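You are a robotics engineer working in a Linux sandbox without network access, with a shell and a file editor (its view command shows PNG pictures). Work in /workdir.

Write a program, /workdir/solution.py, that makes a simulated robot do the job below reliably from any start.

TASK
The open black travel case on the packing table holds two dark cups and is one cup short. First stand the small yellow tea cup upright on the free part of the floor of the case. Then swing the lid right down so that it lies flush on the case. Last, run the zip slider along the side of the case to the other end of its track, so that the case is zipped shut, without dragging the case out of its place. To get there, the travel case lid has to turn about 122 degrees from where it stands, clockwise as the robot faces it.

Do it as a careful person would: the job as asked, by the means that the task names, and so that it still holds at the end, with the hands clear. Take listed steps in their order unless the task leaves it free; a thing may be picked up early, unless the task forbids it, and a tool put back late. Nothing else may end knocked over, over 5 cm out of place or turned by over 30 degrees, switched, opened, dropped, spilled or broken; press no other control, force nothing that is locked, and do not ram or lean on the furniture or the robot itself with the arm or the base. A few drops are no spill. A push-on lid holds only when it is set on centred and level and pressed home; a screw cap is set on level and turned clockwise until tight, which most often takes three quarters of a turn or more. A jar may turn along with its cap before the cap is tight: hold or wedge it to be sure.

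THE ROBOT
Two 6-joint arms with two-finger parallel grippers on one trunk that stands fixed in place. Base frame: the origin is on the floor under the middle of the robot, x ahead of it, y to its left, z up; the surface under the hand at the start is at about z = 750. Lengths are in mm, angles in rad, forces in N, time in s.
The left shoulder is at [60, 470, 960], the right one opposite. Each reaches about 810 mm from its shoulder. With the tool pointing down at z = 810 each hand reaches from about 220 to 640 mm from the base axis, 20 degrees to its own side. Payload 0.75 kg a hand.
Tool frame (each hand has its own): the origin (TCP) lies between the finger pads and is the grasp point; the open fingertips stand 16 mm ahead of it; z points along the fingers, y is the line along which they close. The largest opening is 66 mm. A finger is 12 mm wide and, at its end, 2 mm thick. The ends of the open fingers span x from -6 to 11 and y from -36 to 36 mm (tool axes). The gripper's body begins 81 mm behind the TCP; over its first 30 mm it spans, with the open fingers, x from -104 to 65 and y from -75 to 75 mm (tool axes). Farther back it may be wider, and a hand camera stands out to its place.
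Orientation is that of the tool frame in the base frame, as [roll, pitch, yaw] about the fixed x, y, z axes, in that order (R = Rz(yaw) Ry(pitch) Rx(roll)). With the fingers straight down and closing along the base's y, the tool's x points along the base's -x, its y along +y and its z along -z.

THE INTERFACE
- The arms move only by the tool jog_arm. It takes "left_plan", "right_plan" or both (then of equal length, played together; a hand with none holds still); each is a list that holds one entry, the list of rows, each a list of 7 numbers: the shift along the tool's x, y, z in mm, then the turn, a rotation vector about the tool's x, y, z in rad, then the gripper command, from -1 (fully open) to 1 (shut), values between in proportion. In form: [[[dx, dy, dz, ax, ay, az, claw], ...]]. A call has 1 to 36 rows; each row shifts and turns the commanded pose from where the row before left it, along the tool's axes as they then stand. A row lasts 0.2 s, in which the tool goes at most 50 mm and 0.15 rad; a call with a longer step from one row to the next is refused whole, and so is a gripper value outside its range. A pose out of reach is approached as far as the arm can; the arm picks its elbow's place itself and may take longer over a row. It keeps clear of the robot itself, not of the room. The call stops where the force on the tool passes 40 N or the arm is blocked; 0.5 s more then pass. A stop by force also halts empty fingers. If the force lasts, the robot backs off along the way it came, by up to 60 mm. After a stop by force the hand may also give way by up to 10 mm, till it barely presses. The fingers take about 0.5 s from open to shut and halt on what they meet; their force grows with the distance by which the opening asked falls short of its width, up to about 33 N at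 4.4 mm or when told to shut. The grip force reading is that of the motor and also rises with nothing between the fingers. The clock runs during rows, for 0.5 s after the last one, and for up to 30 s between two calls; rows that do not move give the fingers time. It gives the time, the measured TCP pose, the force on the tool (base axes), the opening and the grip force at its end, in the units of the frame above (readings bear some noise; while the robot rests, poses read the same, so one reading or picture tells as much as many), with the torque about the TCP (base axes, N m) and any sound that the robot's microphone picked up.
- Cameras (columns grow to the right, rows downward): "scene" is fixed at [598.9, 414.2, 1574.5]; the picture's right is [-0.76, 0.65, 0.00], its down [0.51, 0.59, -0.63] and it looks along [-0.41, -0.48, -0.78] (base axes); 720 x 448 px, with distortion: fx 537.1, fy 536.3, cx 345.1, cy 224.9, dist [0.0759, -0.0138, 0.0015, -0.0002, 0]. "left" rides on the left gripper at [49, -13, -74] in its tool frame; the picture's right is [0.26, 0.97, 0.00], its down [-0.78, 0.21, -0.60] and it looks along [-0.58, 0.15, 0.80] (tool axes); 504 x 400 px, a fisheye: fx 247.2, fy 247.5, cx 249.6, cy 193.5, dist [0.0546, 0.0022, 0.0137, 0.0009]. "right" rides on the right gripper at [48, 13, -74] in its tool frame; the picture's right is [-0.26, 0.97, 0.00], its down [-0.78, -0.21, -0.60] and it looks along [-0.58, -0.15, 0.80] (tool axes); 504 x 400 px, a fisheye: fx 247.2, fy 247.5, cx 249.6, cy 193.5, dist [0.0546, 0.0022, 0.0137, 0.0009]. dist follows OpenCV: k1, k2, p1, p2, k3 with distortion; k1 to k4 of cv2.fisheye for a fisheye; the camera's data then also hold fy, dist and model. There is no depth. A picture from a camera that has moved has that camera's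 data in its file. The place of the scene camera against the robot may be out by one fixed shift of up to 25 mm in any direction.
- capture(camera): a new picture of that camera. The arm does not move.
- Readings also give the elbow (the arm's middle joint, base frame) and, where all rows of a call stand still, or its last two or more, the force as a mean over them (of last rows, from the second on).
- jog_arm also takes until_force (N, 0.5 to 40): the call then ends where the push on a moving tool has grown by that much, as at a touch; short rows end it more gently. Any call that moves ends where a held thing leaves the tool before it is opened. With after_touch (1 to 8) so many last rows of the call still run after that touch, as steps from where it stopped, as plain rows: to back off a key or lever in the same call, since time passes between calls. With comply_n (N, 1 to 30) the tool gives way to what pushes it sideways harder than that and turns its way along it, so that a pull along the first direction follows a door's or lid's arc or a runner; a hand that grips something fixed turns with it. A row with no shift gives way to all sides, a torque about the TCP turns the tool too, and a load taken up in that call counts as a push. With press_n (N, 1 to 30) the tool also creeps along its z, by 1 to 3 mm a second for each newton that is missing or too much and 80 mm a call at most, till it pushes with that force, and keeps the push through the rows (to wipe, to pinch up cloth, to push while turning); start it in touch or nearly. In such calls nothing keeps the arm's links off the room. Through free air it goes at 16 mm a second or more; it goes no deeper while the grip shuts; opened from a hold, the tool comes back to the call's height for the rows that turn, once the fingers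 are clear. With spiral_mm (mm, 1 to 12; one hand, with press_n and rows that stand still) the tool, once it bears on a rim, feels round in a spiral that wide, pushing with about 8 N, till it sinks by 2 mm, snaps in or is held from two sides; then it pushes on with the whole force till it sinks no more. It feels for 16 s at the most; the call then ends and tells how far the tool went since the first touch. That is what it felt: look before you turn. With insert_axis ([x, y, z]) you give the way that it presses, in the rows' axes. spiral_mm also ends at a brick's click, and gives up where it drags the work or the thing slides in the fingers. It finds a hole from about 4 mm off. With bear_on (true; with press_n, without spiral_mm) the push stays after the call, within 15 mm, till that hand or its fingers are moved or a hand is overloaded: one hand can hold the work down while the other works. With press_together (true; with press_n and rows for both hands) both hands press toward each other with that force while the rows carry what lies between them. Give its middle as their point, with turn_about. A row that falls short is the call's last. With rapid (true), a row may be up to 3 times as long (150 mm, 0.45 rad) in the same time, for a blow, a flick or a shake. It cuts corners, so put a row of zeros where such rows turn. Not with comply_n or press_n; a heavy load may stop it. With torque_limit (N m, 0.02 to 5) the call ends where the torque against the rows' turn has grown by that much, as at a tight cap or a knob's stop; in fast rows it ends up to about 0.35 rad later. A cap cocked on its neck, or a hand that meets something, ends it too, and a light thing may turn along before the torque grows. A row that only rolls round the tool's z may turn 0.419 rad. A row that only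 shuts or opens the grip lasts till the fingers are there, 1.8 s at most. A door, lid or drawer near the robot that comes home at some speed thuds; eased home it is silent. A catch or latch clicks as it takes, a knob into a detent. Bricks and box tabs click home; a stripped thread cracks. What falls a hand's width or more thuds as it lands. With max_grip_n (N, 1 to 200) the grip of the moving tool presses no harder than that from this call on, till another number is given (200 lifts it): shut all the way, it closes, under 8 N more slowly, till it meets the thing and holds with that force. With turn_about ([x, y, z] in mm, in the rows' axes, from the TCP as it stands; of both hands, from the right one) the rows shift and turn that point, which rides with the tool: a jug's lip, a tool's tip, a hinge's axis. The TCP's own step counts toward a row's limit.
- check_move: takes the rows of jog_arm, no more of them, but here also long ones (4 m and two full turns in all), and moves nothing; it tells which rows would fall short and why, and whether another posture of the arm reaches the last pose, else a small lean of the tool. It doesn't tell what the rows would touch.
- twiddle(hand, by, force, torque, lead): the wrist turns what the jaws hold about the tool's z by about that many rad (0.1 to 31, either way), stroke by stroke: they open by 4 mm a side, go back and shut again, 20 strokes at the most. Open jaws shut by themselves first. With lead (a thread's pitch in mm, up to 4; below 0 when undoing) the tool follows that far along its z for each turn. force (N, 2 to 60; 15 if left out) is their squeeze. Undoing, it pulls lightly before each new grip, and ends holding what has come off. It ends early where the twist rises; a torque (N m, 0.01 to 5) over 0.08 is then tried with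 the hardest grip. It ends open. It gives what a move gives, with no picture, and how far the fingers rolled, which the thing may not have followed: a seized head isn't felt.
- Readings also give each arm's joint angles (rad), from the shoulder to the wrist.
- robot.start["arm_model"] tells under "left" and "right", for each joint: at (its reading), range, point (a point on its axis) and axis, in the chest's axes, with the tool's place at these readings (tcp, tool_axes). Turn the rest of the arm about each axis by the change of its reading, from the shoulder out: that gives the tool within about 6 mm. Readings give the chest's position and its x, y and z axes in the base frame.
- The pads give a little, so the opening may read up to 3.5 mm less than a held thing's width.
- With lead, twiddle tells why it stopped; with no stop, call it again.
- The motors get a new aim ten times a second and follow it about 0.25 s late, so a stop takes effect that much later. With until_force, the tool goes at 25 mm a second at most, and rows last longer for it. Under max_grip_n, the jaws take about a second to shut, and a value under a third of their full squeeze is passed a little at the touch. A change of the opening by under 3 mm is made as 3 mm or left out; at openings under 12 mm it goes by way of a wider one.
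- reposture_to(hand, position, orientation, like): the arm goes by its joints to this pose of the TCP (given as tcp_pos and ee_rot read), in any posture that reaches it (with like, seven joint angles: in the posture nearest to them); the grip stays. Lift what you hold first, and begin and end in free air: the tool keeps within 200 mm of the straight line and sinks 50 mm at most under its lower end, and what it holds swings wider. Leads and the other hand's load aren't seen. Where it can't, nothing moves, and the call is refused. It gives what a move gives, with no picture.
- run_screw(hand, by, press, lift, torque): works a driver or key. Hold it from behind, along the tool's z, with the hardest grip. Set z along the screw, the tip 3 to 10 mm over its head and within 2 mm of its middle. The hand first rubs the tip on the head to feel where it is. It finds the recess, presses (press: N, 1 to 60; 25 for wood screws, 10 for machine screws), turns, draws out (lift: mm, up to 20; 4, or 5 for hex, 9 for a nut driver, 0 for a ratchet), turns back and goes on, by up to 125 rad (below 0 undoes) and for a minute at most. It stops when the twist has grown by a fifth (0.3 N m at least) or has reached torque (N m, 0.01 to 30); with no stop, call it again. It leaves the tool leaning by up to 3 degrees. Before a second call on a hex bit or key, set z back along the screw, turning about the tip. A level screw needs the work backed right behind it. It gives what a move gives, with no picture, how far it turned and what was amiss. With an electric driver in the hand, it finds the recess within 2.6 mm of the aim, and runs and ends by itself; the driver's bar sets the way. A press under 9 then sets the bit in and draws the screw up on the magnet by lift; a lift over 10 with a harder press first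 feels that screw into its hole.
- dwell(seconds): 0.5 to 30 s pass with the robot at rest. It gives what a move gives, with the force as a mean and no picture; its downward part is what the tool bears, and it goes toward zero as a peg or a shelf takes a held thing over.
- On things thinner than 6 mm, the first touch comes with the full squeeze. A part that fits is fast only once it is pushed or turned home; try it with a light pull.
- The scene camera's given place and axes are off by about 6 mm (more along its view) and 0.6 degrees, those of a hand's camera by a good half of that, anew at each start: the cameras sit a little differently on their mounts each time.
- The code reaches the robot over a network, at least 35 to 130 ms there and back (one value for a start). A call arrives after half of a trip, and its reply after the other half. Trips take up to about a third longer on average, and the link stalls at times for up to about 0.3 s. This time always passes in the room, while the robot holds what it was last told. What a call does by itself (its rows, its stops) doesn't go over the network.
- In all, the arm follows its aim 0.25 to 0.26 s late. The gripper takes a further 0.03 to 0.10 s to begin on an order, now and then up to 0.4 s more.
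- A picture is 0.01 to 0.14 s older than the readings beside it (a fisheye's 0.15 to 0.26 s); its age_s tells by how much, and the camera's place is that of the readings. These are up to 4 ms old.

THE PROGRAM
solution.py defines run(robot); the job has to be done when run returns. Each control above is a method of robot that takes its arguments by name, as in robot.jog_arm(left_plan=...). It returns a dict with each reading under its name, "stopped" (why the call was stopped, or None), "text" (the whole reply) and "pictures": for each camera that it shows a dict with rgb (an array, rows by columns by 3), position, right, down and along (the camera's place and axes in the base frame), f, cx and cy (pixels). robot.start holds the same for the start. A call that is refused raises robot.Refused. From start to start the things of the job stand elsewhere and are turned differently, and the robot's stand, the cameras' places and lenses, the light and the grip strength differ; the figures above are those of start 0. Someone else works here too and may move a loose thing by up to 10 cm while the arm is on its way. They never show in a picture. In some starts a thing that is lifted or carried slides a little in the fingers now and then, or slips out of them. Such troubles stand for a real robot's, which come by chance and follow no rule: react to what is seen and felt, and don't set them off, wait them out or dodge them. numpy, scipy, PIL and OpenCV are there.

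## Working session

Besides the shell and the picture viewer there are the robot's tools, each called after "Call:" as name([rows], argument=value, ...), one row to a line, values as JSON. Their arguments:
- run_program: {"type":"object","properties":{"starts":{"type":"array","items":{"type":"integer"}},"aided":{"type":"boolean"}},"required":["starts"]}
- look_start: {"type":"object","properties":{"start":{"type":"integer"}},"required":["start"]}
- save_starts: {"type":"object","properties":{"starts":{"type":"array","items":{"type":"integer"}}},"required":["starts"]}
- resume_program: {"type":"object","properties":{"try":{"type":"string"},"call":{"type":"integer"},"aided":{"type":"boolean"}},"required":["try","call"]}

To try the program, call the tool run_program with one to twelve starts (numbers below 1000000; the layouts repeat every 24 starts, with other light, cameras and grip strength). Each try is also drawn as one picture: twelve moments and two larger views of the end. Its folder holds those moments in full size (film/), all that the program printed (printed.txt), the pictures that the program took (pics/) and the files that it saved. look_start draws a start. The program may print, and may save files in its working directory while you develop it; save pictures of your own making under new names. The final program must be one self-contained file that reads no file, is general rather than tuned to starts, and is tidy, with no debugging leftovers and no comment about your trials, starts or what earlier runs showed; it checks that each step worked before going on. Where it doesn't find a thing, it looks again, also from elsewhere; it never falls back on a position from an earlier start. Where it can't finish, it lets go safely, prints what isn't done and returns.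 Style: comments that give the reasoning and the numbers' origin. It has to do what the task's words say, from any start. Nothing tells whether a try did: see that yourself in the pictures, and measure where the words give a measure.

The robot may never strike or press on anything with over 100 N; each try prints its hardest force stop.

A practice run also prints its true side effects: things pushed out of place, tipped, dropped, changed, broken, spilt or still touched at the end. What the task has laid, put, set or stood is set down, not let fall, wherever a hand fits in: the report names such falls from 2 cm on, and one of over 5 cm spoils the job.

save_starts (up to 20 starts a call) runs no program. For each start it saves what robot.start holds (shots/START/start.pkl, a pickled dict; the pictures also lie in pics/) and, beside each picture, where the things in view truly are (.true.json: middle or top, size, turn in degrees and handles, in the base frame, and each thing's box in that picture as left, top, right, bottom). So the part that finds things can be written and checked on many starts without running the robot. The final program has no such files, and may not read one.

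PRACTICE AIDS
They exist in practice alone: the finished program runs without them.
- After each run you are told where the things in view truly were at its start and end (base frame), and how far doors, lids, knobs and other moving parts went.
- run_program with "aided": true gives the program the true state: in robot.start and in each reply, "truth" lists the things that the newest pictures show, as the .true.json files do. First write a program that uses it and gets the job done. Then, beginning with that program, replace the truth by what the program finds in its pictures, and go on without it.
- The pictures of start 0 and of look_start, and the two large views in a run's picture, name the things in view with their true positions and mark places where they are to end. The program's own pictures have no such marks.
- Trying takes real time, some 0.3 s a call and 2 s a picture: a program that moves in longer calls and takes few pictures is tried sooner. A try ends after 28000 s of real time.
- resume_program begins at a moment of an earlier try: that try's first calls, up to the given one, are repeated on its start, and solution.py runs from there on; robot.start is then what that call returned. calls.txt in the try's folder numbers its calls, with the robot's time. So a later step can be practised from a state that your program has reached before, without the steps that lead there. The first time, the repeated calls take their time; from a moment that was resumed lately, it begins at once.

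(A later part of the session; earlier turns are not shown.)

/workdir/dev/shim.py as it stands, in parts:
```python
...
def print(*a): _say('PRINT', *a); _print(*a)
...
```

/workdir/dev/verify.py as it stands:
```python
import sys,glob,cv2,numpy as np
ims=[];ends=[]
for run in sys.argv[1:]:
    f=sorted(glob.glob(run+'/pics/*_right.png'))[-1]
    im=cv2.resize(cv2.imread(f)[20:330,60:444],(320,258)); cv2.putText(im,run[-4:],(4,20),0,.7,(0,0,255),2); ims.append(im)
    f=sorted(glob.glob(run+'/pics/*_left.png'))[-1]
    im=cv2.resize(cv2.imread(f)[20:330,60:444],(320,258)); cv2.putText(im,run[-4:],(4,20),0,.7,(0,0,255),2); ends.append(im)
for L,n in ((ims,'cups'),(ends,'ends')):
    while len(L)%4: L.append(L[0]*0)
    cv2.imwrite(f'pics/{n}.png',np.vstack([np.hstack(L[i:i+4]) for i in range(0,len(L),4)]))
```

View /workdir/pics/cups.png

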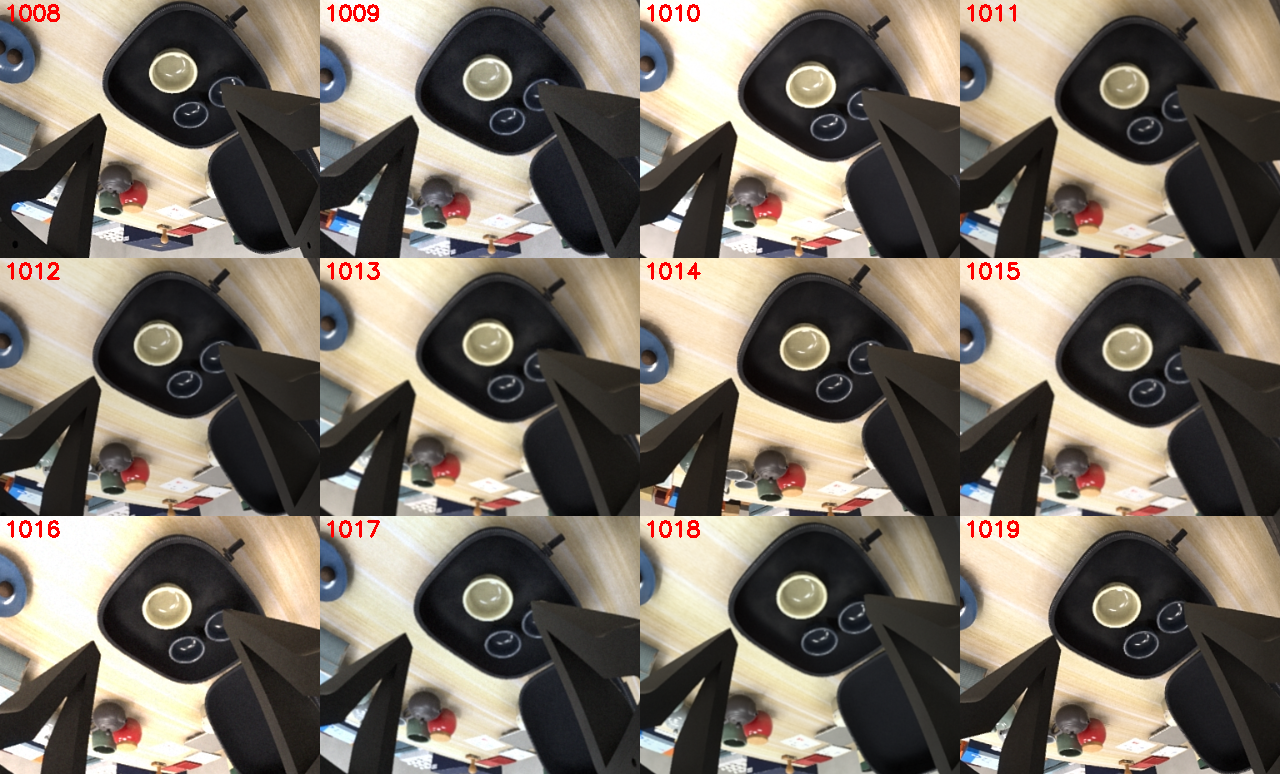

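View /workdir/pics/ends.png

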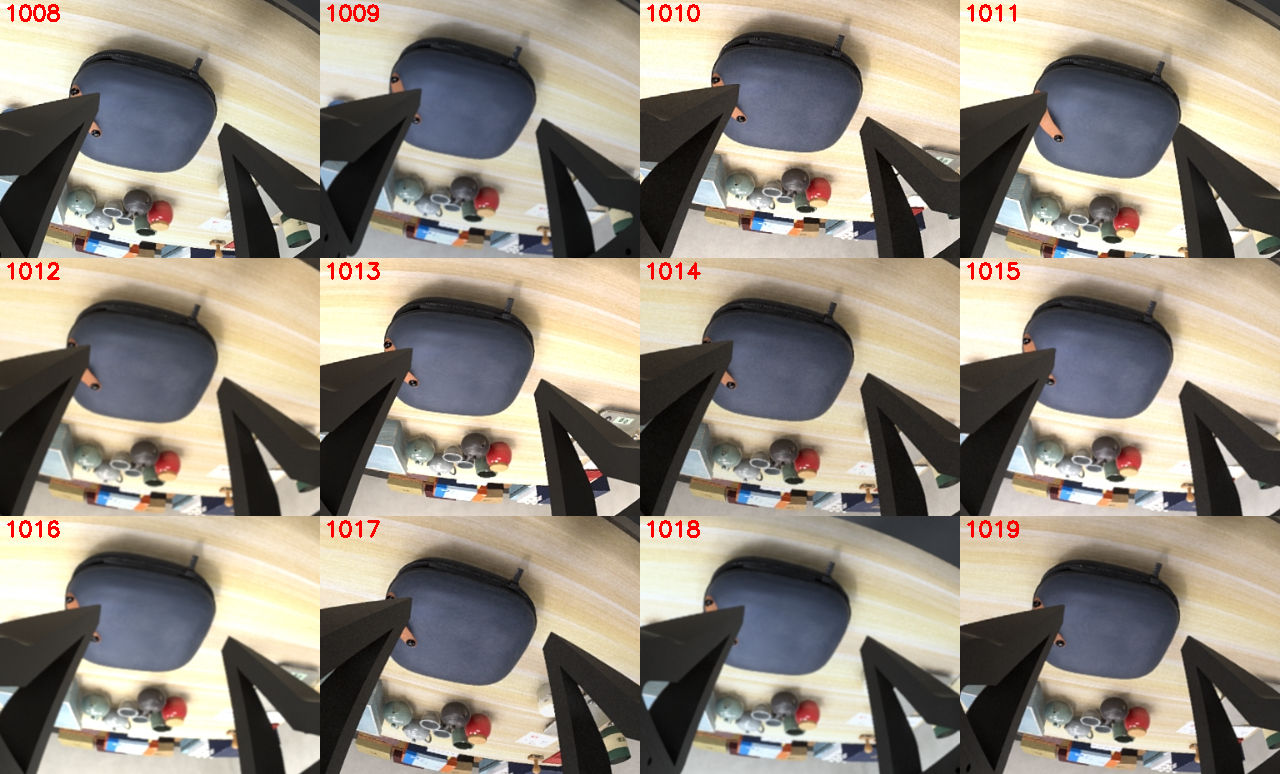

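Call:
run_program(starts=[1020,1021,1022,1023,1024,1025,1026,1027,1028,1029,1030,1031])

```text
start 1020: the program ran to its end; ended at 144 s after 124 calls; force stops 0; side effects: none; picture: runs/030_start1020/film.png
truly, at the start (base frame, mm): tea cup middle [344.0, -301.0, 767.0], turned 141.0 degrees; travel case top [450.0, 50.0, 755.0], turned 1.0 degrees; travel case lid middle [449.0, 245.0, 868.0], turned to 125.0 degrees (shut 0.0, open 125.0); zip slider middle [351.0, 5.0, 798.0], slid to 95.0 (shut 0.0, open 95.0); tea cup middle [418.0, 90.0, 771.0], turned 1.0 degrees; tea cup middle [482.0, 85.0, 771.0], turned 1.0 degrees; travel case middle [450.0, 50.0, 773.0], turned 0.0 degrees
truly, at the end (base frame, mm): travel case lid middle [448.0, 54.0, 836.0], turned to 3.8 degrees (shut 0.0, open 125.0); zip slider middle [351.0, 104.0, 798.0], slid to 0.0 (shut 0.0, open 95.0); tasting bowl middle [590.0, -340.0, 773.0], turned -90.0 degrees; small gift box lid middle [610.0, -520.0, 837.0], turned -88.0 degrees; pressed tea button middle [580.0, -205.0, 761.0], turned -90.0 degrees; tea dish middle [580.0, -190.0, 759.0], turned -90.0 degrees; pressed tea button middle [580.0, -175.0, 761.0], turned -90.0 degrees
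truly, parts that move: travel case lid turns from 0 (shut) to 125 (open) degrees: 125 at the start, 2.7 to 125 on the way, 3.8 at the end; zip slider slides from 0 (shut) to 95 (open) mm: 95 at the start, -0 to 95 on the way, 0 at the end; tea scale tare button slides from 0 (shut) to 2 (open) mm: -0 at the start, -0 to -0 on the way, -0 at the end; dial turns from 0 (shut) to 355 (open) degrees: 0 at the start, 0 to 0 on the way, 0 at the end
Done: readying the left hand
Done: readying the right hand
Setback in standing the cup in the case: the cup is not where it was seen
Done: standing the cup in the case
Done: closing the lid
Done: running the zip

start 1021: the program ran to its end; ended at 133 s after 118 calls; force stops 0; side effects: none; picture: runs/030_start1021/film.png
truly, at the start (base frame, mm): tea cup middle [273.0, -246.0, 767.0], turned -175.0 degrees; travel case top [400.0, 100.0, 755.0], turned 1.0 degrees; travel case lid middle [399.0, 295.0, 868.0], turned to 125.0 degrees (shut 0.0, open 125.0); zip slider middle [301.0, 55.0, 798.0], slid to 95.0 (shut 0.0, open 95.0); tea cup middle [368.0, 140.0, 771.0], turned 1.0 degrees; tea cup middle [432.0, 135.0, 771.0], turned 1.0 degrees; travel case middle [400.0, 100.0, 773.0], turned 0.0 degrees; dial middle [530.0, 350.0, 798.0], turned to 0.0 degrees (shut 0.0, open 355.0); pressed tea button middle [530.0, -125.0, 761.0], turned -90.0 degrees; tea dish middle [530.0, -140.0, 759.0], turned -90.0 degrees; pressed tea button middle [530.0, -155.0, 761.0], turned -90.0 degrees; tea timer middle [530.0, 350.0, 767.0], turned -90.0 degrees
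truly, at the end (base frame, mm): travel case lid middle [401.0, 105.0, 836.0], turned to 3.9 degrees (shut 0.0, open 125.0); zip slider middle [302.0, 152.0, 798.0], slid to -0.0 (shut 0.0, open 95.0); small gift box lid middle [560.0, -470.0, 837.0], turned -88.0 degrees; tasting bowl middle [540.0, -290.0, 773.0], turned -90.0 degrees; dial middle [530.0, 350.0, 798.0], turned to 0.0 degrees (shut 0.0, open 355.0); tea scale tare button middle [514.0, 465.0, 769.0], slid to -0.0 (shut 0.0, open 2.0); tea timer middle [530.0, 350.0, 767.0], turned -90.0 degrees; small gift box middle [560.0, -470.0, 798.0], turned -88.0 degrees; pressed tea button middle [530.0, -155.0, 761.0], turned -90.0 degrees; tea dish middle [530.0, -140.0, 759.0], turned -90.0 degrees; pressed tea button middle [530.0, -125.0, 761.0], turned -90.0 degrees
truly, parts that move: travel case lid turns from 0 (shut) to 125 (open) degrees: 125 at the start, 2.6 to 125 on the way, 3.9 at the end; zip slider slides from 0 (shut) to 95 (open) mm: 95 at the start, -0 to 95 on the way, -0 at the end; dial turns from 0 (shut) to 355 (open) degrees: 0 at the start, 0 to 0 on the way, 0 at the end; tea scale tare button slides from 0 (shut) to 2 (open) mm: -0 at the start, -0 to -0 on the way, -0 at the end
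Done: readying the left hand
Done: readying the right hand
Done: standing the cup in the case
Done: closing the lid
Done: running the zip

start 1022: the program ran to its end; ended at 144 s after 124 calls; force stops 0; side effects: none; picture: runs/030_start1022/film.png
truly, at the start (base frame, mm): tea cup middle [349.0, -235.0, 767.0], turned 48.0 degrees; travel case top [450.0, 50.0, 755.0], turned 1.0 degrees; travel case lid middle [449.0, 245.0, 868.0], turned to 125.0 degrees (shut 0.0, open 125.0); zip slider middle [351.0, 5.0, 798.0], slid to 95.0 (shut 0.0, open 95.0); tea cup middle [418.0, 90.0, 771.0], turned 1.0 degrees; travel case middle [450.0, 50.0, 773.0], turned 0.0 degrees; tea cup middle [482.0, 85.0, 771.0], turned 1.0 degrees
truly, at the end (base frame, mm): travel case lid middle [451.0, 49.0, 835.0], turned to 3.7 degrees (shut 0.0, open 125.0); zip slider middle [355.0, 101.0, 798.0], slid to -0.0 (shut 0.0, open 95.0); tasting bowl middle [590.0, -340.0, 773.0], turned -90.0 degrees; tea scale tare button middle [564.0, 415.0, 769.0], slid to -0.0 (shut 0.0, open 2.0); dial middle [580.0, 300.0, 798.0], turned to 0.0 degrees (shut 0.0, open 355.0); small gift box lid middle [610.0, -520.0, 837.0], turned -88.0 degrees; pressed tea button middle [580.0, -205.0, 761.0], turned -90.0 degrees; tea dish middle [580.0, -190.0, 759.0], turned -90.0 degrees; pressed tea button middle [580.0, -175.0, 761.0], turned -90.0 degrees; tea timer middle [580.0, 300.0, 767.0], turned -90.0 degrees
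truly, parts that move: travel case lid turns from 0 (shut) to 125 (open) degrees: 125 at the start, 2.7 to 125 on the way, 3.7 at the end; zip slider slides from 0 (shut) to 95 (open) mm: 95 at the start, -0 to 95 on the way, -0 at the end; tea scale tare button slides from 0 (shut) to 2 (open) mm: -0 at the start, -0 to -0 on the way, -0 at the end; dial turns from 0 (shut) to 355 (open) degrees: 0 at the start, 0 to 0 on the way, 0 at the end
Done: readying the left hand
Done: readying the right hand
Setback in standing the cup in the case: the cup is not where it was seen
Done: standing the cup in the case
Done: closing the lid
Done: running the zip

start 1023: the program ran to its end; ended at 135 s after 107 calls; force stops 0; side effects: none; picture: runs/030_start1023/film.png
truly, at the start (base frame, mm): tea cup middle [378.0, -287.0, 767.0], turned 93.0 degrees; travel case top [400.0, 50.0, 755.0], turned 1.0 degrees; travel case lid middle [399.0, 245.0, 868.0], turned to 125.0 degrees (shut 0.0, open 125.0); zip slider middle [301.0, 5.0, 798.0], slid to 95.0 (shut 0.0, open 95.0); tea cup middle [368.0, 90.0, 771.0], turned 1.0 degrees; tea cup middle [432.0, 85.0, 771.0], turned 1.0 degrees; travel case middle [400.0, 50.0, 773.0], turned 0.0 degrees; dial middle [530.0, 300.0, 798.0], turned to 0.0 degrees (shut 0.0, open 355.0); tea timer middle [530.0, 300.0, 767.0], turned -90.0 degrees; pressed tea button middle [530.0, -175.0, 761.0], turned -90.0 degrees; tea dish middle [530.0, -190.0, 759.0], turned -90.0 degrees; pressed tea button middle [530.0, -205.0, 761.0], turned -90.0 degrees
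truly, at the end (base frame, mm): travel case lid middle [399.0, 51.0, 835.0], turned to 3.7 degrees (shut 0.0, open 125.0); zip slider middle [302.0, 104.0, 798.0], slid to -0.0 (shut 0.0, open 95.0); tasting bowl middle [540.0, -340.0, 773.0], turned -90.0 degrees; small gift box lid middle [560.0, -520.0, 837.0], turned -88.0 degrees; dial middle [530.0, 300.0, 798.0], turned to 0.0 degrees (shut 0.0, open 355.0); tea scale tare button middle [514.0, 415.0, 769.0], slid to -0.0 (shut 0.0, open 2.0); pressed tea button middle [530.0, -205.0, 761.0], turned -90.0 degrees; tea dish middle [530.0, -190.0, 759.0], turned -90.0 degrees; pressed tea button middle [530.0, -175.0, 761.0], turned -90.0 degrees; tea timer middle [530.0, 300.0, 767.0], turned -90.0 degrees; small gift box middle [560.0, -520.0, 798.0], turned -88.0 degrees; tea scale middle [600.0, 470.0, 759.0], turned -90.0 degrees
truly, parts that move: travel case lid turns from 0 (shut) to 125 (open) degrees: 125 at the start, 2.7 to 125 on the way, 3.7 at the end; zip slider slides from 0 (shut) to 95 (open) mm: 95 at the start, -0 to 95 on the way, -0 at the end; dial turns from 0 (shut) to 355 (open) degrees: 0 at the start, 0 to 0 on the way, 0 at the end; tea scale tare button slides from 0 (shut) to 2 (open) mm: -0 at the start, -0 to -0 on the way, -0 at the end
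Done: readying the left hand
Done: readying the right hand
Done: standing the cup in the case
Done: closing the lid
Done: running the zip

start 1024: the program ran to its end; ended at 133 s after 110 calls; force stops 0; side effects: none; picture: runs/030_start1024/film.png
truly, at the start (base frame, mm): tea cup middle [457.0, -175.0, 767.0], turned -92.0 degrees; travel case top [450.0, 50.0, 755.0], turned 1.0 degrees; travel case lid middle [449.0, 245.0, 868.0], turned to 125.0 degrees (shut 0.0, open 125.0); zip slider middle [351.0, 5.0, 798.0], slid to 95.0 (shut 0.0, open 95.0); tea cup middle [418.0, 90.0, 771.0], turned 1.0 degrees; travel case middle [450.0, 50.0, 773.0], turned 0.0 degrees; tea cup middle [482.0, 85.0, 771.0], turned 1.0 degrees
truly, at the end (base frame, mm): travel case lid middle [450.0, 51.0, 836.0], turned to 3.9 degrees (shut 0.0, open 125.0); zip slider middle [353.0, 101.0, 798.0], slid to -0.0 (shut 0.0, open 95.0); tasting bowl middle [590.0, -340.0, 773.0], turned -90.0 degrees; small gift box lid middle [610.0, -520.0, 837.0], turned -88.0 degrees; tea scale tare button middle [564.0, 415.0, 769.0], slid to -0.0 (shut 0.0, open 2.0); pressed tea button middle [580.0, -205.0, 761.0], turned -90.0 degrees; dial middle [580.0, 300.0, 798.0], turned to 0.0 degrees (shut 0.0, open 355.0); tea dish middle [580.0, -190.0, 759.0], turned -90.0 degrees; pressed tea button middle [580.0, -175.0, 761.0], turned -90.0 degrees; tea timer middle [580.0, 300.0, 767.0], turned -90.0 degrees
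truly, parts that move: travel case lid turns from 0 (shut) to 125 (open) degrees: 125 at the start, 2.7 to 125 on the way, 3.9 at the end; zip slider slides from 0 (shut) to 95 (open) mm: 95 at the start, -0 to 95 on the way, -0 at the end; tea scale tare button slides from 0 (shut) to 2 (open) mm: -0 at the start, -0 to -0 on the way, -0 at the end; dial turns from 0 (shut) to 355 (open) degrees: 0 at the start, 0 to 0 on the way, 0 at the end
Done: readying the left hand
Done: readying the right hand
Done: standing the cup in the case
Done: closing the lid
Done: running the zip

start 1025: the program ran to its end; ended at 125 s after 106 calls; force stops 0; side effects: none; picture: runs/030_start1025/film.png
truly, at the start (base frame, mm): tea cup middle [413.0, -155.0, 767.0], turned 1.0 degrees; travel case top [400.0, 50.0, 755.0], turned 1.0 degrees; travel case lid middle [399.0, 245.0, 868.0], turned to 125.0 degrees (shut 0.0, open 125.0); zip slider middle [301.0, 5.0, 798.0], slid to 95.0 (shut 0.0, open 95.0); tea cup middle [368.0, 90.0, 771.0], turned 1.0 degrees; travel case middle [400.0, 50.0, 773.0], turned 0.0 degrees; tea cup middle [432.0, 85.0, 771.0], turned 1.0 degrees; pressed tea button middle [530.0, -175.0, 761.0], turned -90.0 degrees; tea dish middle [530.0, -190.0, 759.0], turned -90.0 degrees; pressed tea button middle [530.0, -205.0, 761.0], turned -90.0 degrees
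truly, at the end (base frame, mm): travel case lid middle [399.0, 50.0, 835.0], turned to 3.7 degrees (shut 0.0, open 125.0); zip slider middle [303.0, 102.0, 798.0], slid to -0.0 (shut 0.0, open 95.0); tasting bowl middle [540.0, -340.0, 773.0], turned -90.0 degrees; dial middle [530.0, 300.0, 798.0], turned to 0.0 degrees (shut 0.0, open 355.0); small gift box lid middle [560.0, -520.0, 837.0], turned -88.0 degrees; tea scale tare button middle [514.0, 415.0, 769.0], slid to -0.0 (shut 0.0, open 2.0); pressed tea button middle [530.0, -205.0, 761.0], turned -90.0 degrees; tea dish middle [530.0, -190.0, 759.0], turned -90.0 degrees; pressed tea button middle [530.0, -175.0, 761.0], turned -90.0 degrees; tea timer middle [530.0, 300.0, 767.0], turned -90.0 degrees; small gift box middle [560.0, -520.0, 798.0], turned -88.0 degrees
truly, parts that move: travel case lid turns from 0 (shut) to 125 (open) degrees: 125 at the start, 2.7 to 125 on the way, 3.7 at the end; zip slider slides from 0 (shut) to 95 (open) mm: 95 at the start, -0 to 95 on the way, -0 at the end; dial turns from 0 (shut) to 355 (open) degrees: 0 at the start, 0 to 0 on the way, 0 at the end; tea scale tare button slides from 0 (shut) to 2 (open) mm: -0 at the start, -0 to -0 on the way, -0 at the end
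Done: readying the left hand
Done: readying the right hand
Done: standing the cup in the case
Done: closing the lid
Done: running the zip

start 1026: the program ran to its end; ended at 133 s after 117 calls; force stops 0; side effects: none; picture: runs/030_start1026/film.png
truly, at the start (base frame, mm): tea cup middle [245.0, -116.0, 767.0], turned -54.0 degrees; travel case top [350.0, 50.0, 755.0], turned 1.0 degrees; travel case lid middle [349.0, 245.0, 868.0], turned to 125.0 degrees (shut 0.0, open 125.0); zip slider middle [251.0, 5.0, 798.0], slid to 95.0 (shut 0.0, open 95.0); tea cup middle [318.0, 90.0, 771.0], turned 1.0 degrees; tea cup middle [382.0, 85.0, 771.0], turned 1.0 degrees; travel case middle [350.0, 50.0, 773.0], turned 0.0 degrees; pressed tea button middle [480.0, -175.0, 761.0], turned -90.0 degrees; tea dish middle [480.0, -190.0, 759.0], turned -90.0 degrees; pressed tea button middle [480.0, -205.0, 761.0], turned -90.0 degrees; clay teapot lid middle [632.0, 112.0, 807.0], turned -90.0 degrees
truly, at the end (base frame, mm): travel case lid middle [351.0, 57.0, 835.0], turned to 3.7 degrees (shut 0.0, open 125.0); zip slider middle [251.0, 101.0, 798.0], slid to -0.0 (shut 0.0, open 95.0); tasting bowl middle [490.0, -340.0, 773.0], turned -90.0 degrees; small gift box lid middle [510.0, -520.0, 837.0], turned -88.0 degrees; pressed tea button middle [480.0, -205.0, 761.0], turned -90.0 degrees; dial middle [480.0, 300.0, 798.0], turned to 0.0 degrees (shut 0.0, open 355.0); tea dish middle [480.0, -190.0, 759.0], turned -90.0 degrees; pressed tea button middle [480.0, -175.0, 761.0], turned -90.0 degrees; tea timer middle [480.0, 300.0, 767.0], turned -90.0 degrees; small gift box middle [510.0, -520.0, 798.0], turned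 -88.0 degrees; tea scale middle [550.0, 470.0, 759.0], turned -90.0 degrees; tea cup middle [650.0, -400.0, 767.0], turned -90.0 degrees
truly, parts that move: travel case lid turns from 0 (shut) to 125 (open) degrees: 125 at the start, 2.6 to 125 on the way, 3.7 at the end; zip slider slides from 0 (shut) to 95 (open) mm: 95 at the start, -0 to 95 on the way, -0 at the end; dial turns from 0 (shut) to 355 (open) degrees: 0 at the start, 0 to 0 on the way, 0 at the end; tea scale tare button slides from 0 (shut) to 2 (open) mm: -0 at the start, -0 to -0 on the way, -0 at the end
Done: readying the left hand
Done: readying the right hand
Done: standing the cup in the case
Done: closing the lid
Done: running the zip

start 1027: the program ran to its end; ended at 125 s after 106 calls; force stops 0; side effects: none; picture: runs/030_start1027/film.png
truly, at the start (base frame, mm): tea cup middle [423.0, -190.0, 767.0], turned -145.0 degrees; travel case top [400.0, 100.0, 755.0], turned 1.0 degrees; travel case lid middle [399.0, 295.0, 868.0], turned to 125.0 degrees (shut 0.0, open 125.0); zip slider middle [301.0, 55.0, 798.0], slid to 95.0 (shut 0.0, open 95.0); tea cup middle [368.0, 140.0, 771.0], turned 1.0 degrees; tea cup middle [432.0, 135.0, 771.0], turned 1.0 degrees; travel case middle [400.0, 100.0, 773.0], turned 0.0 degrees; pressed tea button middle [530.0, -125.0, 761.0], turned -90.0 degrees; tea dish middle [530.0, -140.0, 759.0], turned -90.0 degrees; pressed tea button middle [530.0, -155.0, 761.0], turned -90.0 degrees
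truly, at the end (base frame, mm): travel case lid middle [400.0, 108.0, 836.0], turned to 3.8 degrees (shut 0.0, open 125.0); zip slider middle [302.0, 157.0, 798.0], slid to -0.0 (shut 0.0, open 95.0); small gift box lid middle [560.0, -470.0, 837.0], turned -88.0 degrees; tasting bowl middle [540.0, -290.0, 773.0], turned -90.0 degrees; dial middle [530.0, 350.0, 798.0], turned to 0.0 degrees (shut 0.0, open 355.0); tea timer middle [530.0, 350.0, 767.0], turned -90.0 degrees; small gift box middle [560.0, -470.0, 798.0], turned -88.0 degrees; pressed tea button middle [530.0, -155.0, 761.0], turned -90.0 degrees; tea dish middle [530.0, -140.0, 759.0], turned -90.0 degrees; pressed tea button middle [530.0, -125.0, 761.0], turned -90.0 degrees; travel case middle [401.0, 107.0, 773.0], turned 0.0 degrees
truly, parts that move: travel case lid turns from 0 (shut) to 125 (open) degrees: 125 at the start, 2.6 to 125 on the way, 3.8 at the end; zip slider slides from 0 (shut) to 95 (open) mm: 95 at the start, -0 to 95 on the way, -0 at the end; dial turns from 0 (shut) to 355 (open) degrees: 0 at the start, 0 to 0 on the way, 0 at the end; tea scale tare button slides from 0 (shut) to 2 (open) mm: -0 at the start, -0 to -0 on the way, -0 at the end
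Done: readying the left hand
Done: readying the right hand
Done: standing the cup in the case
Done: closing the lid
Done: running the zip

start 1028: the program ran to its end; ended at 128 s after 108 calls; force stops 0; side effects: none; picture: runs/030_start1028/film.png
truly, at the start (base frame, mm): tea cup middle [253.0, -100.0, 767.0], turned -43.0 degrees; travel case top [400.0, 50.0, 755.0], turned 1.0 degrees; travel case lid middle [399.0, 245.0, 868.0], turned to 125.0 degrees (shut 0.0, open 125.0); zip slider middle [301.0, 5.0, 798.0], slid to 95.0 (shut 0.0, open 95.0); travel case middle [400.0, 50.0, 773.0], turned 0.0 degrees; tea cup middle [368.0, 90.0, 771.0], turned 1.0 degrees; tea cup middle [432.0, 85.0, 771.0], turned 1.0 degrees; pressed tea button middle [530.0, -175.0, 761.0], turned -90.0 degrees; tea dish middle [530.0, -190.0, 759.0], turned -90.0 degrees; pressed tea button middle [530.0, -205.0, 761.0], turned -90.0 degrees
truly, at the end (base frame, mm): travel case lid middle [400.0, 50.0, 835.0], turned to 3.5 degrees (shut 0.0, open 125.0); zip slider middle [303.0, 101.0, 798.0], slid to -0.0 (shut 0.0, open 95.0); tasting bowl middle [540.0, -340.0, 773.0], turned -90.0 degrees; small gift box lid middle [560.0, -520.0, 837.0], turned -88.0 degrees; pressed tea button middle [530.0, -205.0, 761.0], turned -90.0 degrees; dial middle [530.0, 300.0, 798.0], turned to 0.0 degrees (shut 0.0, open 355.0); tea dish middle [530.0, -190.0, 759.0], turned -90.0 degrees; pressed tea button middle [530.0, -175.0, 761.0], turned -90.0 degrees; tea timer middle [530.0, 300.0, 767.0], turned -90.0 degrees; small gift box middle [560.0, -520.0, 798.0], turned -88.0 degrees
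truly, parts that move: travel case lid turns from 0 (shut) to 125 (open) degrees: 125 at the start, 2.7 to 125 on the way, 3.5 at the end; zip slider slides from 0 (shut) to 95 (open) mm: 95 at the start, -0 to 95 on the way, -0 at the end; dial turns from 0 (shut) to 355 (open) degrees: 0 at the start, 0 to 0 on the way, 0 at the end; tea scale tare button slides from 0 (shut) to 2 (open) mm: -0 at the start, -0 to -0 on the way, -0 at the end
Done: readying the left hand
Done: readying the right hand
Done: standing the cup in the case
Done: closing the lid
Done: running the zip

start 1029: the program ran to its end; ended at 133 s after 113 calls; force stops 0; side effects: none; picture: runs/030_start1029/film.png
truly, at the start (base frame, mm): tea cup middle [357.0, -230.0, 767.0], turned 5.0 degrees; travel case top [350.0, 50.0, 755.0], turned 1.0 degrees; travel case lid middle [349.0, 245.0, 868.0], turned to 125.0 degrees (shut 0.0, open 125.0); zip slider middle [251.0, 5.0, 798.0], slid to 95.0 (shut 0.0, open 95.0); tea cup middle [318.0, 90.0, 771.0], turned 1.0 degrees; tea cup middle [382.0, 85.0, 771.0], turned 1.0 degrees; travel case middle [350.0, 50.0, 773.0], turned 0.0 degrees; pressed tea button middle [480.0, -175.0, 761.0], turned -90.0 degrees; dial middle [480.0, 300.0, 798.0], turned to 0.0 degrees (shut 0.0, open 355.0); tea dish middle [480.0, -190.0, 759.0], turned -90.0 degrees; pressed tea button middle [480.0, -205.0, 761.0], turned -90.0 degrees; tea timer middle [480.0, 300.0, 767.0], turned -90.0 degrees
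truly, at the end (base frame, mm): travel case lid middle [347.0, 49.0, 836.0], turned to 3.9 degrees (shut 0.0, open 125.0); zip slider middle [251.0, 101.0, 798.0], slid to -0.0 (shut 0.0, open 95.0); tasting bowl middle [490.0, -340.0, 773.0], turned -90.0 degrees; small gift box lid middle [510.0, -520.0, 837.0], turned -88.0 degrees; pressed tea button middle [480.0, -205.0, 761.0], turned -90.0 degrees; dial middle [480.0, 300.0, 798.0], turned to 0.0 degrees (shut 0.0, open 355.0); tea scale tare button middle [464.0, 415.0, 769.0], slid to -0.0 (shut 0.0, open 2.0); tea dish middle [480.0, -190.0, 759.0], turned -90.0 degrees; pressed tea button middle [480.0, -175.0, 761.0], turned -90.0 degrees; tea timer middle [480.0, 300.0, 767.0], turned -90.0 degrees; small gift box middle [510.0, -520.0, 798.0], turned -88.0 degrees; tea scale middle [550.0, 470.0, 759.0], turned -90.0 degrees; teaspoon middle [495.0, 590.0, 757.0], turned 0.0 degrees
truly, parts that move: travel case lid turns from 0 (shut) to 125 (open) degrees: 125 at the start, 2.6 to 125 on the way, 3.9 at the end; zip slider slides from 0 (shut) to 95 (open) mm: 95 at the start, -0 to 95 on the way, -0 at the end; dial turns from 0 (shut) to 355 (open) degrees: 0 at the start, 0 to 0 on the way, 0 at the end; tea scale tare button slides from 0 (shut) to 2 (open) mm: -0 at the start, -0 to -0 on the way, -0 at the end
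Done: readying the left hand
Done: readying the right hand
Done: standing the cup in the case
Done: closing the lid
Done: running the zip

start 1030: the program ran to its end; ended at 123 s after 106 calls; force stops 0; side effects: none; picture: runs/030_start1030/film.png
truly, at the start (base frame, mm): tea cup middle [325.0, -177.0, 767.0], turned 158.0 degrees; travel case top [350.0, 50.0, 755.0], turned 1.0 degrees; travel case lid middle [349.0, 245.0, 868.0], turned to 125.0 degrees (shut 0.0, open 125.0); zip slider middle [251.0, 5.0, 798.0], slid to 95.0 (shut 0.0, open 95.0); dial middle [480.0, 300.0, 798.0], turned to 0.0 degrees (shut 0.0, open 355.0); travel case middle [350.0, 50.0, 773.0], turned 0.0 degrees; tea cup middle [318.0, 90.0, 771.0], turned 1.0 degrees; tea cup middle [382.0, 85.0, 771.0], turned 1.0 degrees; tea scale tare button middle [464.0, 415.0, 769.0], slid to -0.0 (shut 0.0, open 2.0); pressed tea button middle [480.0, -175.0, 761.0], turned -90.0 degrees; tea dish middle [480.0, -190.0, 759.0], turned -90.0 degrees; pressed tea button middle [480.0, -205.0, 761.0], turned -90.0 degrees; cork stopper middle [660.0, 184.0, 816.0], turned -90.0 degrees; clay teapot lid middle [631.0, 113.0, 807.0], turned -90.0 degrees
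truly, at the end (base frame, mm): travel case lid middle [348.0, 50.0, 835.0], turned to 3.7 degrees (shut 0.0, open 125.0); zip slider middle [252.0, 102.0, 798.0], slid to -0.0 (shut 0.0, open 95.0); tasting bowl middle [490.0, -340.0, 773.0], turned -90.0 degrees; small gift box lid middle [510.0, -520.0, 837.0], turned -88.0 degrees; dial middle [480.0, 300.0, 798.0], turned to 0.0 degrees (shut 0.0, open 355.0); pressed tea button middle [480.0, -205.0, 761.0], turned -90.0 degrees; tea dish middle [480.0, -190.0, 759.0], turned -90.0 degrees; pressed tea button middle [480.0, -175.0, 761.0], turned -90.0 degrees; tea timer middle [480.0, 300.0, 767.0], turned -90.0 degrees; small gift box middle [510.0, -520.0, 798.0], turned -88.0 degrees; tea scale middle [550.0, 470.0, 759.0], turned -90.0 degrees; teaspoon middle [495.0, 590.0, 757.0], turned 0.0 degrees
truly, parts that move: travel case lid turns from 0 (shut) to 125 (open) degrees: 125 at the start, 2.6 to 125 on the way, 3.7 at the end; zip slider slides from 0 (shut) to 95 (open) mm: 95 at the start, -0 to 95 on the way, -0 at the end; dial turns from 0 (shut) to 355 (open) degrees: 0 at the start, 0 to 0 on the way, 0 at the end; tea scale tare button slides from 0 (shut) to 2 (open) mm: -0 at the start, -0 to -0 on the way, -0 at the end
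Done: readying the left hand
Done: readying the right hand
Done: standing the cup in the case
Done: closing the lid
Done: running the zip

start 1031: the program ran to its end; ended at 130 s after 112 calls; force stops 0; side effects: none; picture: runs/030_start1031/film.png
truly, at the start (base frame, mm): tea cup middle [310.0, -71.0, 767.0], turned -77.0 degrees; travel case top [350.0, 100.0, 755.0], turned 1.0 degrees; travel case lid middle [349.0, 295.0, 868.0], turned to 125.0 degrees (shut 0.0, open 125.0); zip slider middle [251.0, 55.0, 798.0], slid to 95.0 (shut 0.0, open 95.0); small gift box lid middle [510.0, -470.0, 837.0], turned -88.0 degrees; dial middle [480.0, 350.0, 798.0], turned to 0.0 degrees (shut 0.0, open 355.0); tea cup middle [318.0, 140.0, 771.0], turned 1.0 degrees; small gift box middle [510.0, -470.0, 798.0], turned -88.0 degrees; tea cup middle [382.0, 135.0, 771.0], turned 1.0 degrees
truly, at the end (base frame, mm): travel case lid middle [349.0, 99.0, 836.0], turned to 3.8 degrees (shut 0.0, open 125.0); zip slider middle [253.0, 151.0, 798.0], slid to -0.0 (shut 0.0, open 95.0); small gift box lid middle [510.0, -470.0, 837.0], turned -88.0 degrees; tasting bowl middle [490.0, -290.0, 773.0], turned -90.0 degrees; dial middle [480.0, 350.0, 798.0], turned to 0.0 degrees (shut 0.0, open 355.0); small gift box middle [510.0, -470.0, 798.0], turned -88.0 degrees; tea timer middle [480.0, 350.0, 767.0], turned -90.0 degrees; pressed tea button middle [480.0, -155.0, 761.0], turned -90.0 degrees; tea dish middle [480.0, -140.0, 759.0], turned -90.0 degrees; pressed tea button middle [480.0, -125.0, 761.0], turned -90.0 degrees; tea scale middle [550.0, 520.0, 759.0], turned -90.0 degrees; travel case middle [350.0, 97.0, 773.0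], turned -2.0 degrees; tea cup middle [650.0, -350.0, 767.0], turned -90.0 degrees
truly, parts that move: travel case lid turns from 0 (shut) to 125 (open) degrees: 125 at the start, 2.6 to 125 on the way, 3.8 at the end; zip slider slides from 0 (shut) to 95 (open) mm: 95 at the start, -0 to 95 on the way, -0 at the end; dial turns from 0 (shut) to 355 (open) degrees: 0 at the start, 0 to 0 on the way, 0 at the end; tea scale tare button slides from 0 (shut) to 2 (open) mm: -0 at the start, -0 to -0 on the way, -0 at the end
Done: readying the left hand
Done: readying the right hand
Done: standing the cup in the case
Done: closing the lid
Done: running the zip
```

```bash
cd /workdir && python3 dev/verify.py runs/030* && python3 - <<'E'
import glob,cv2,numpy as np
rows=[]
for r in ('030_start1020','030_start1022'):
    fs=sorted(glob.glob(f'runs/{r}/pics/*_scene.png')); rs=sorted(glob.glob(f'runs/{r}/pics/*_right.png'))
    print([f[-13:] for f in fs[:5]],[f[-13:] for f in rs])
    n=int(fs[3][-13:-10]); prev=[f for f in rs if int(f[-13:-10])<n][-2:]
    ims=[cv2.resize(cv2.imread(f),(420,261)) for f in (fs[1],fs[3])]+[cv2.resize(cv2.imread(f),(329,261)) for f in prev]
    rows.append(np.hstack([ims[0],ims[2],ims[3],ims[1]]))
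cv2.imwrite('pics/moved.png',np.vstack(rows))
E
md5sum solution.py runs/029_start1008/solution.py runs/030_start1031/solution.py; head -c 1500 runs/030_start1020/calls.txt
```

```text
['000_scene.png', '019_scene.png', '020_scene.png', '041_scene.png', '124_scene.png'] ['000_right.png', '013_right.png', '017_right.png', '023_right.png', '027_right.png', '031_right.png', '044_right.png', '048_right.png', '052_right.png', '056_right.png', '066_right.png', '085_right.png']
['000_scene.png', '019_scene.png', '020_scene.png', '041_scene.png', '124_scene.png'] ['000_right.png', '014_right.png', '017_right.png', '023_right.png', '027_right.png', '031_right.png', '044_right.png', '048_right.png', '052_right.png', '056_right.png', '066_right.png', '084_right.png']
3bd3ed70f18715c0a37f2b9fcf6c508e  solution.py
3bd3ed70f18715c0a37f2b9fcf6c508e  runs/029_start1008/solution.py
3bd3ed70f18715c0a37f2b9fcf6c508e  runs/030_start1031/solution.py
1 1.4 s reposture_to
2 2.2 s jog_arm
3 3.2 s dwell
4 3.3 s capture
5 4.6 s jog_arm
6 5.7 s dwell
7 5.7 s capture
8 7.1 s jog_arm
9 8.8 s reposture_to
10 9.6 s jog_arm
11 10.6 s dwell
12 10.7 s capture
13 12.1 s jog_arm
14 13.2 s dwell
15 13.2 s capture
16 14.6 s jog_arm
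17 14.7 s capture
18 14.8 s capture
19 17.4 s jog_arm
20 18.5 s dwell
21 18.5 s capture
22 21.0 s jog_arm
23 22.1 s dwell
24 22.1 s capture
25 22.2 s check_move
26 24.2 s jog_arm
27 25.2 s dwell
28 25.3 s capture
29 26.1 s jog_arm
30 27.4 s dwell
31 28.7 s jog_arm
32 30.1 s jog_arm
33 31.0 s reposture_to
34 31.7 s jog_arm
35 33.0 s dwell
36 33.0 s capture
37 35.7 s jog_arm
38 36.8 s dwell
39 36.8 s capture
40 39.0 s jog_arm
41 40.3 s dwell
42 40.3 s capture
43 40.6 s check_move
44 42.6 s jog_arm
45 43.6 s dwell
46 43.7 s capture
47 45.3 s jog_arm
48 46.3 s dwell
49 46.4 s capture
50 47.4 s jog_arm
51 48.8 s jog_arm
52 50.2 s jog_arm
53 51.5 s dwell
54 53.2 s jog_arm
55 56.6 s jog_arm
56 57.6 s dwell
57 57.7 s capture
58 59.7 s jog_arm
59 60.5 s jog_arm
60 61.2 s jog_arm
61 62.0 s jog_arm
62 62.7 s jog_arm
63 63.5 s jog_arm
64 64.2 s jog_arm
65 65.0 s jog_arm
66 65.8 s jog_arm
67 66.5 s jog_arm
68 68.3 s jog_arm
69 69.5 s dwell
70 71.5 s jog_arm
71 72.9 s jog_arm
72 73.9 s dwell
73 74.0 s capture
74 75.2 s jog_arm
75 77.6 s jog_arm
76 80.4 s jog_arm
77 81.4 s dwell
78 81.5 s capture
79 84.4 s jog_arm
80 86.8 s jog_arm
81 88.6 s jog_arm
82 93.7 s jog_arm
83 96.3 s dwell
84 97.2 s jog_arm
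85 101.0 s jog_arm
86 10
```

View /workdir/pics/cups.png

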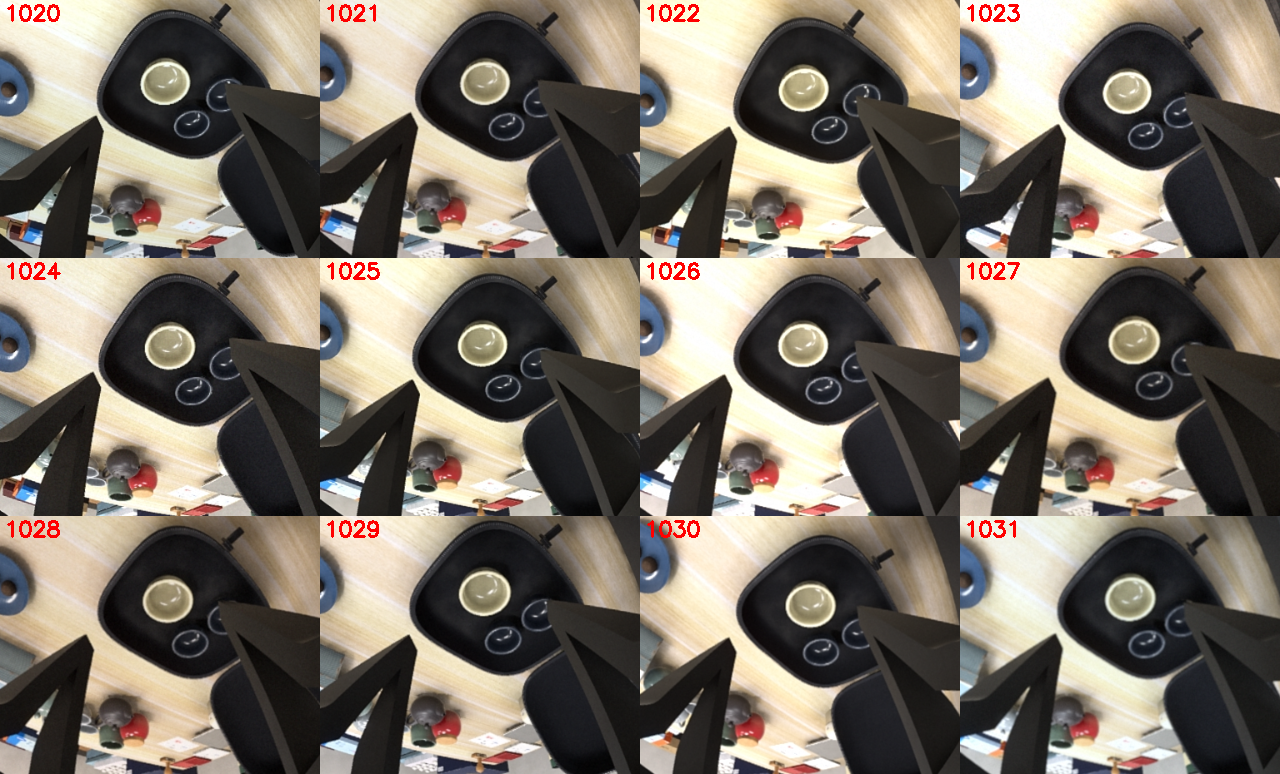

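View /workdir/pics/moved.png

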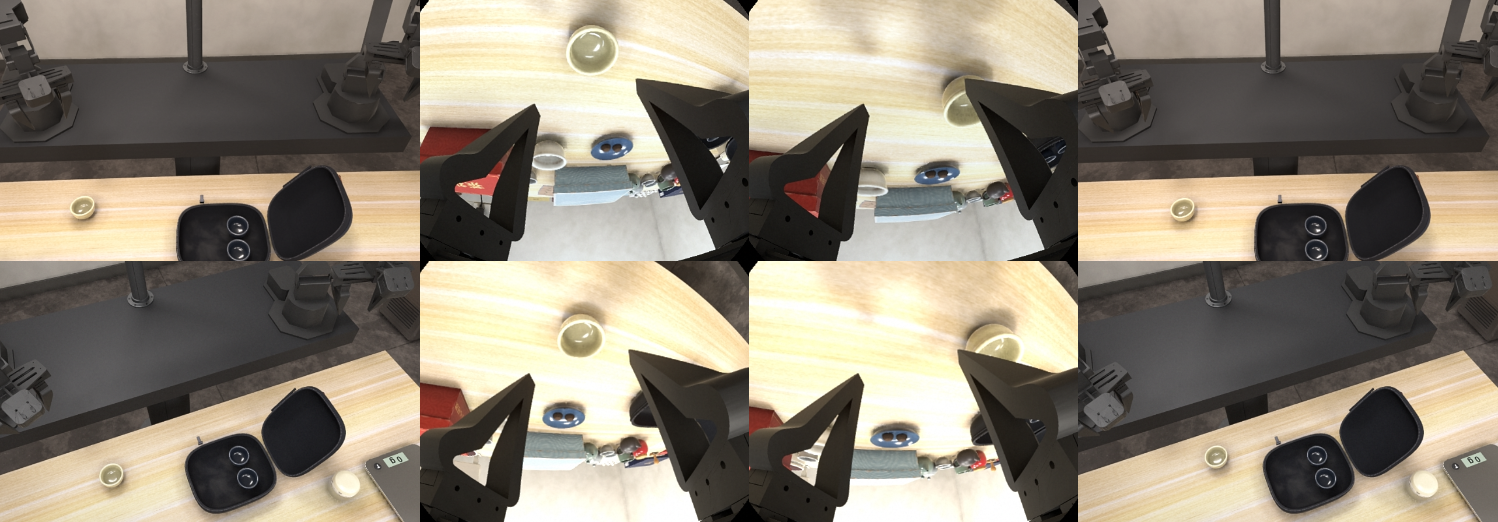

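View /workdir/runs/030_start1026/film.png

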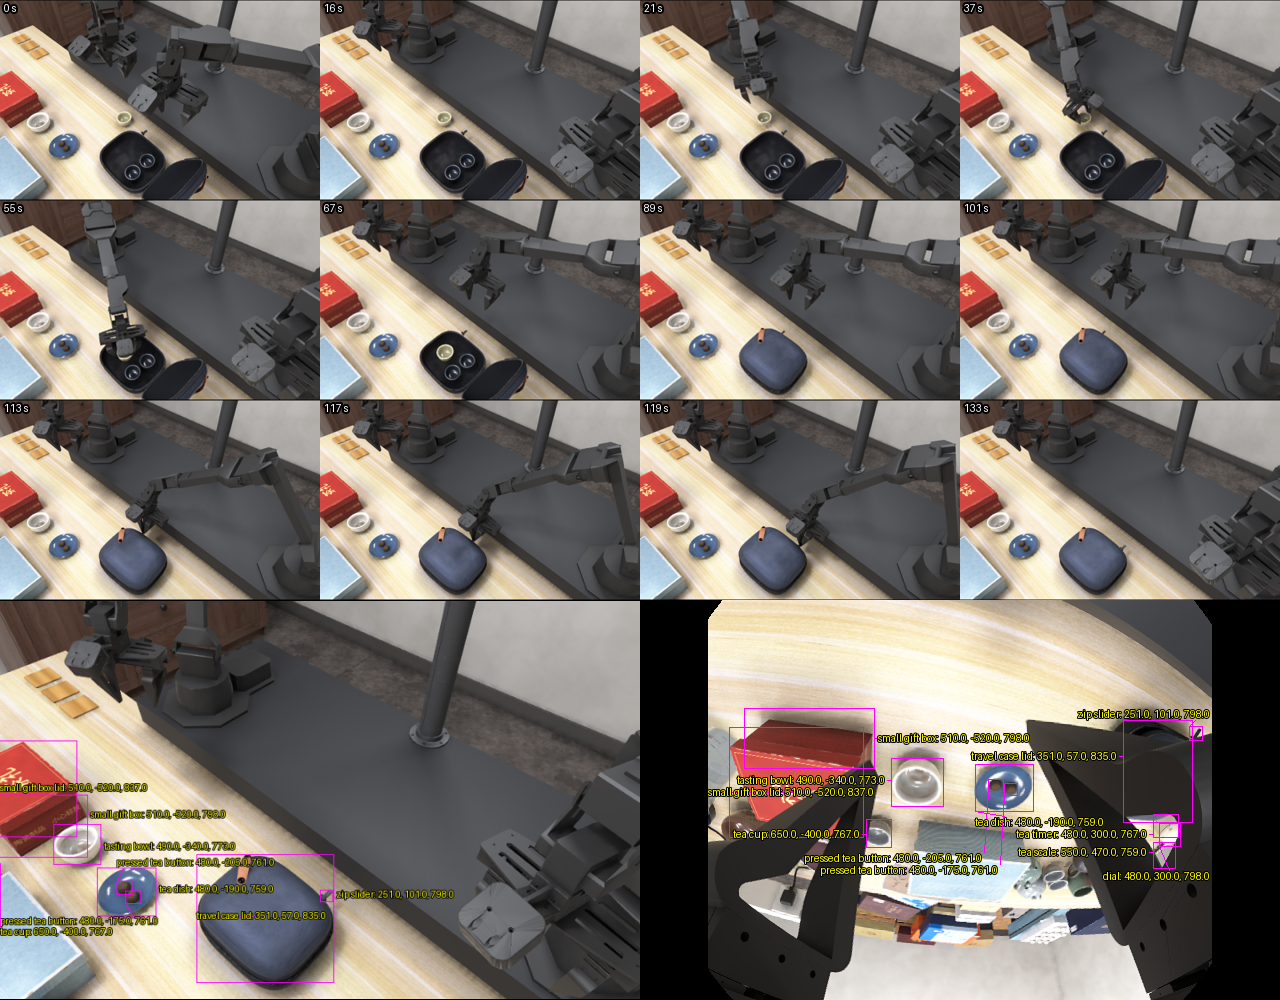

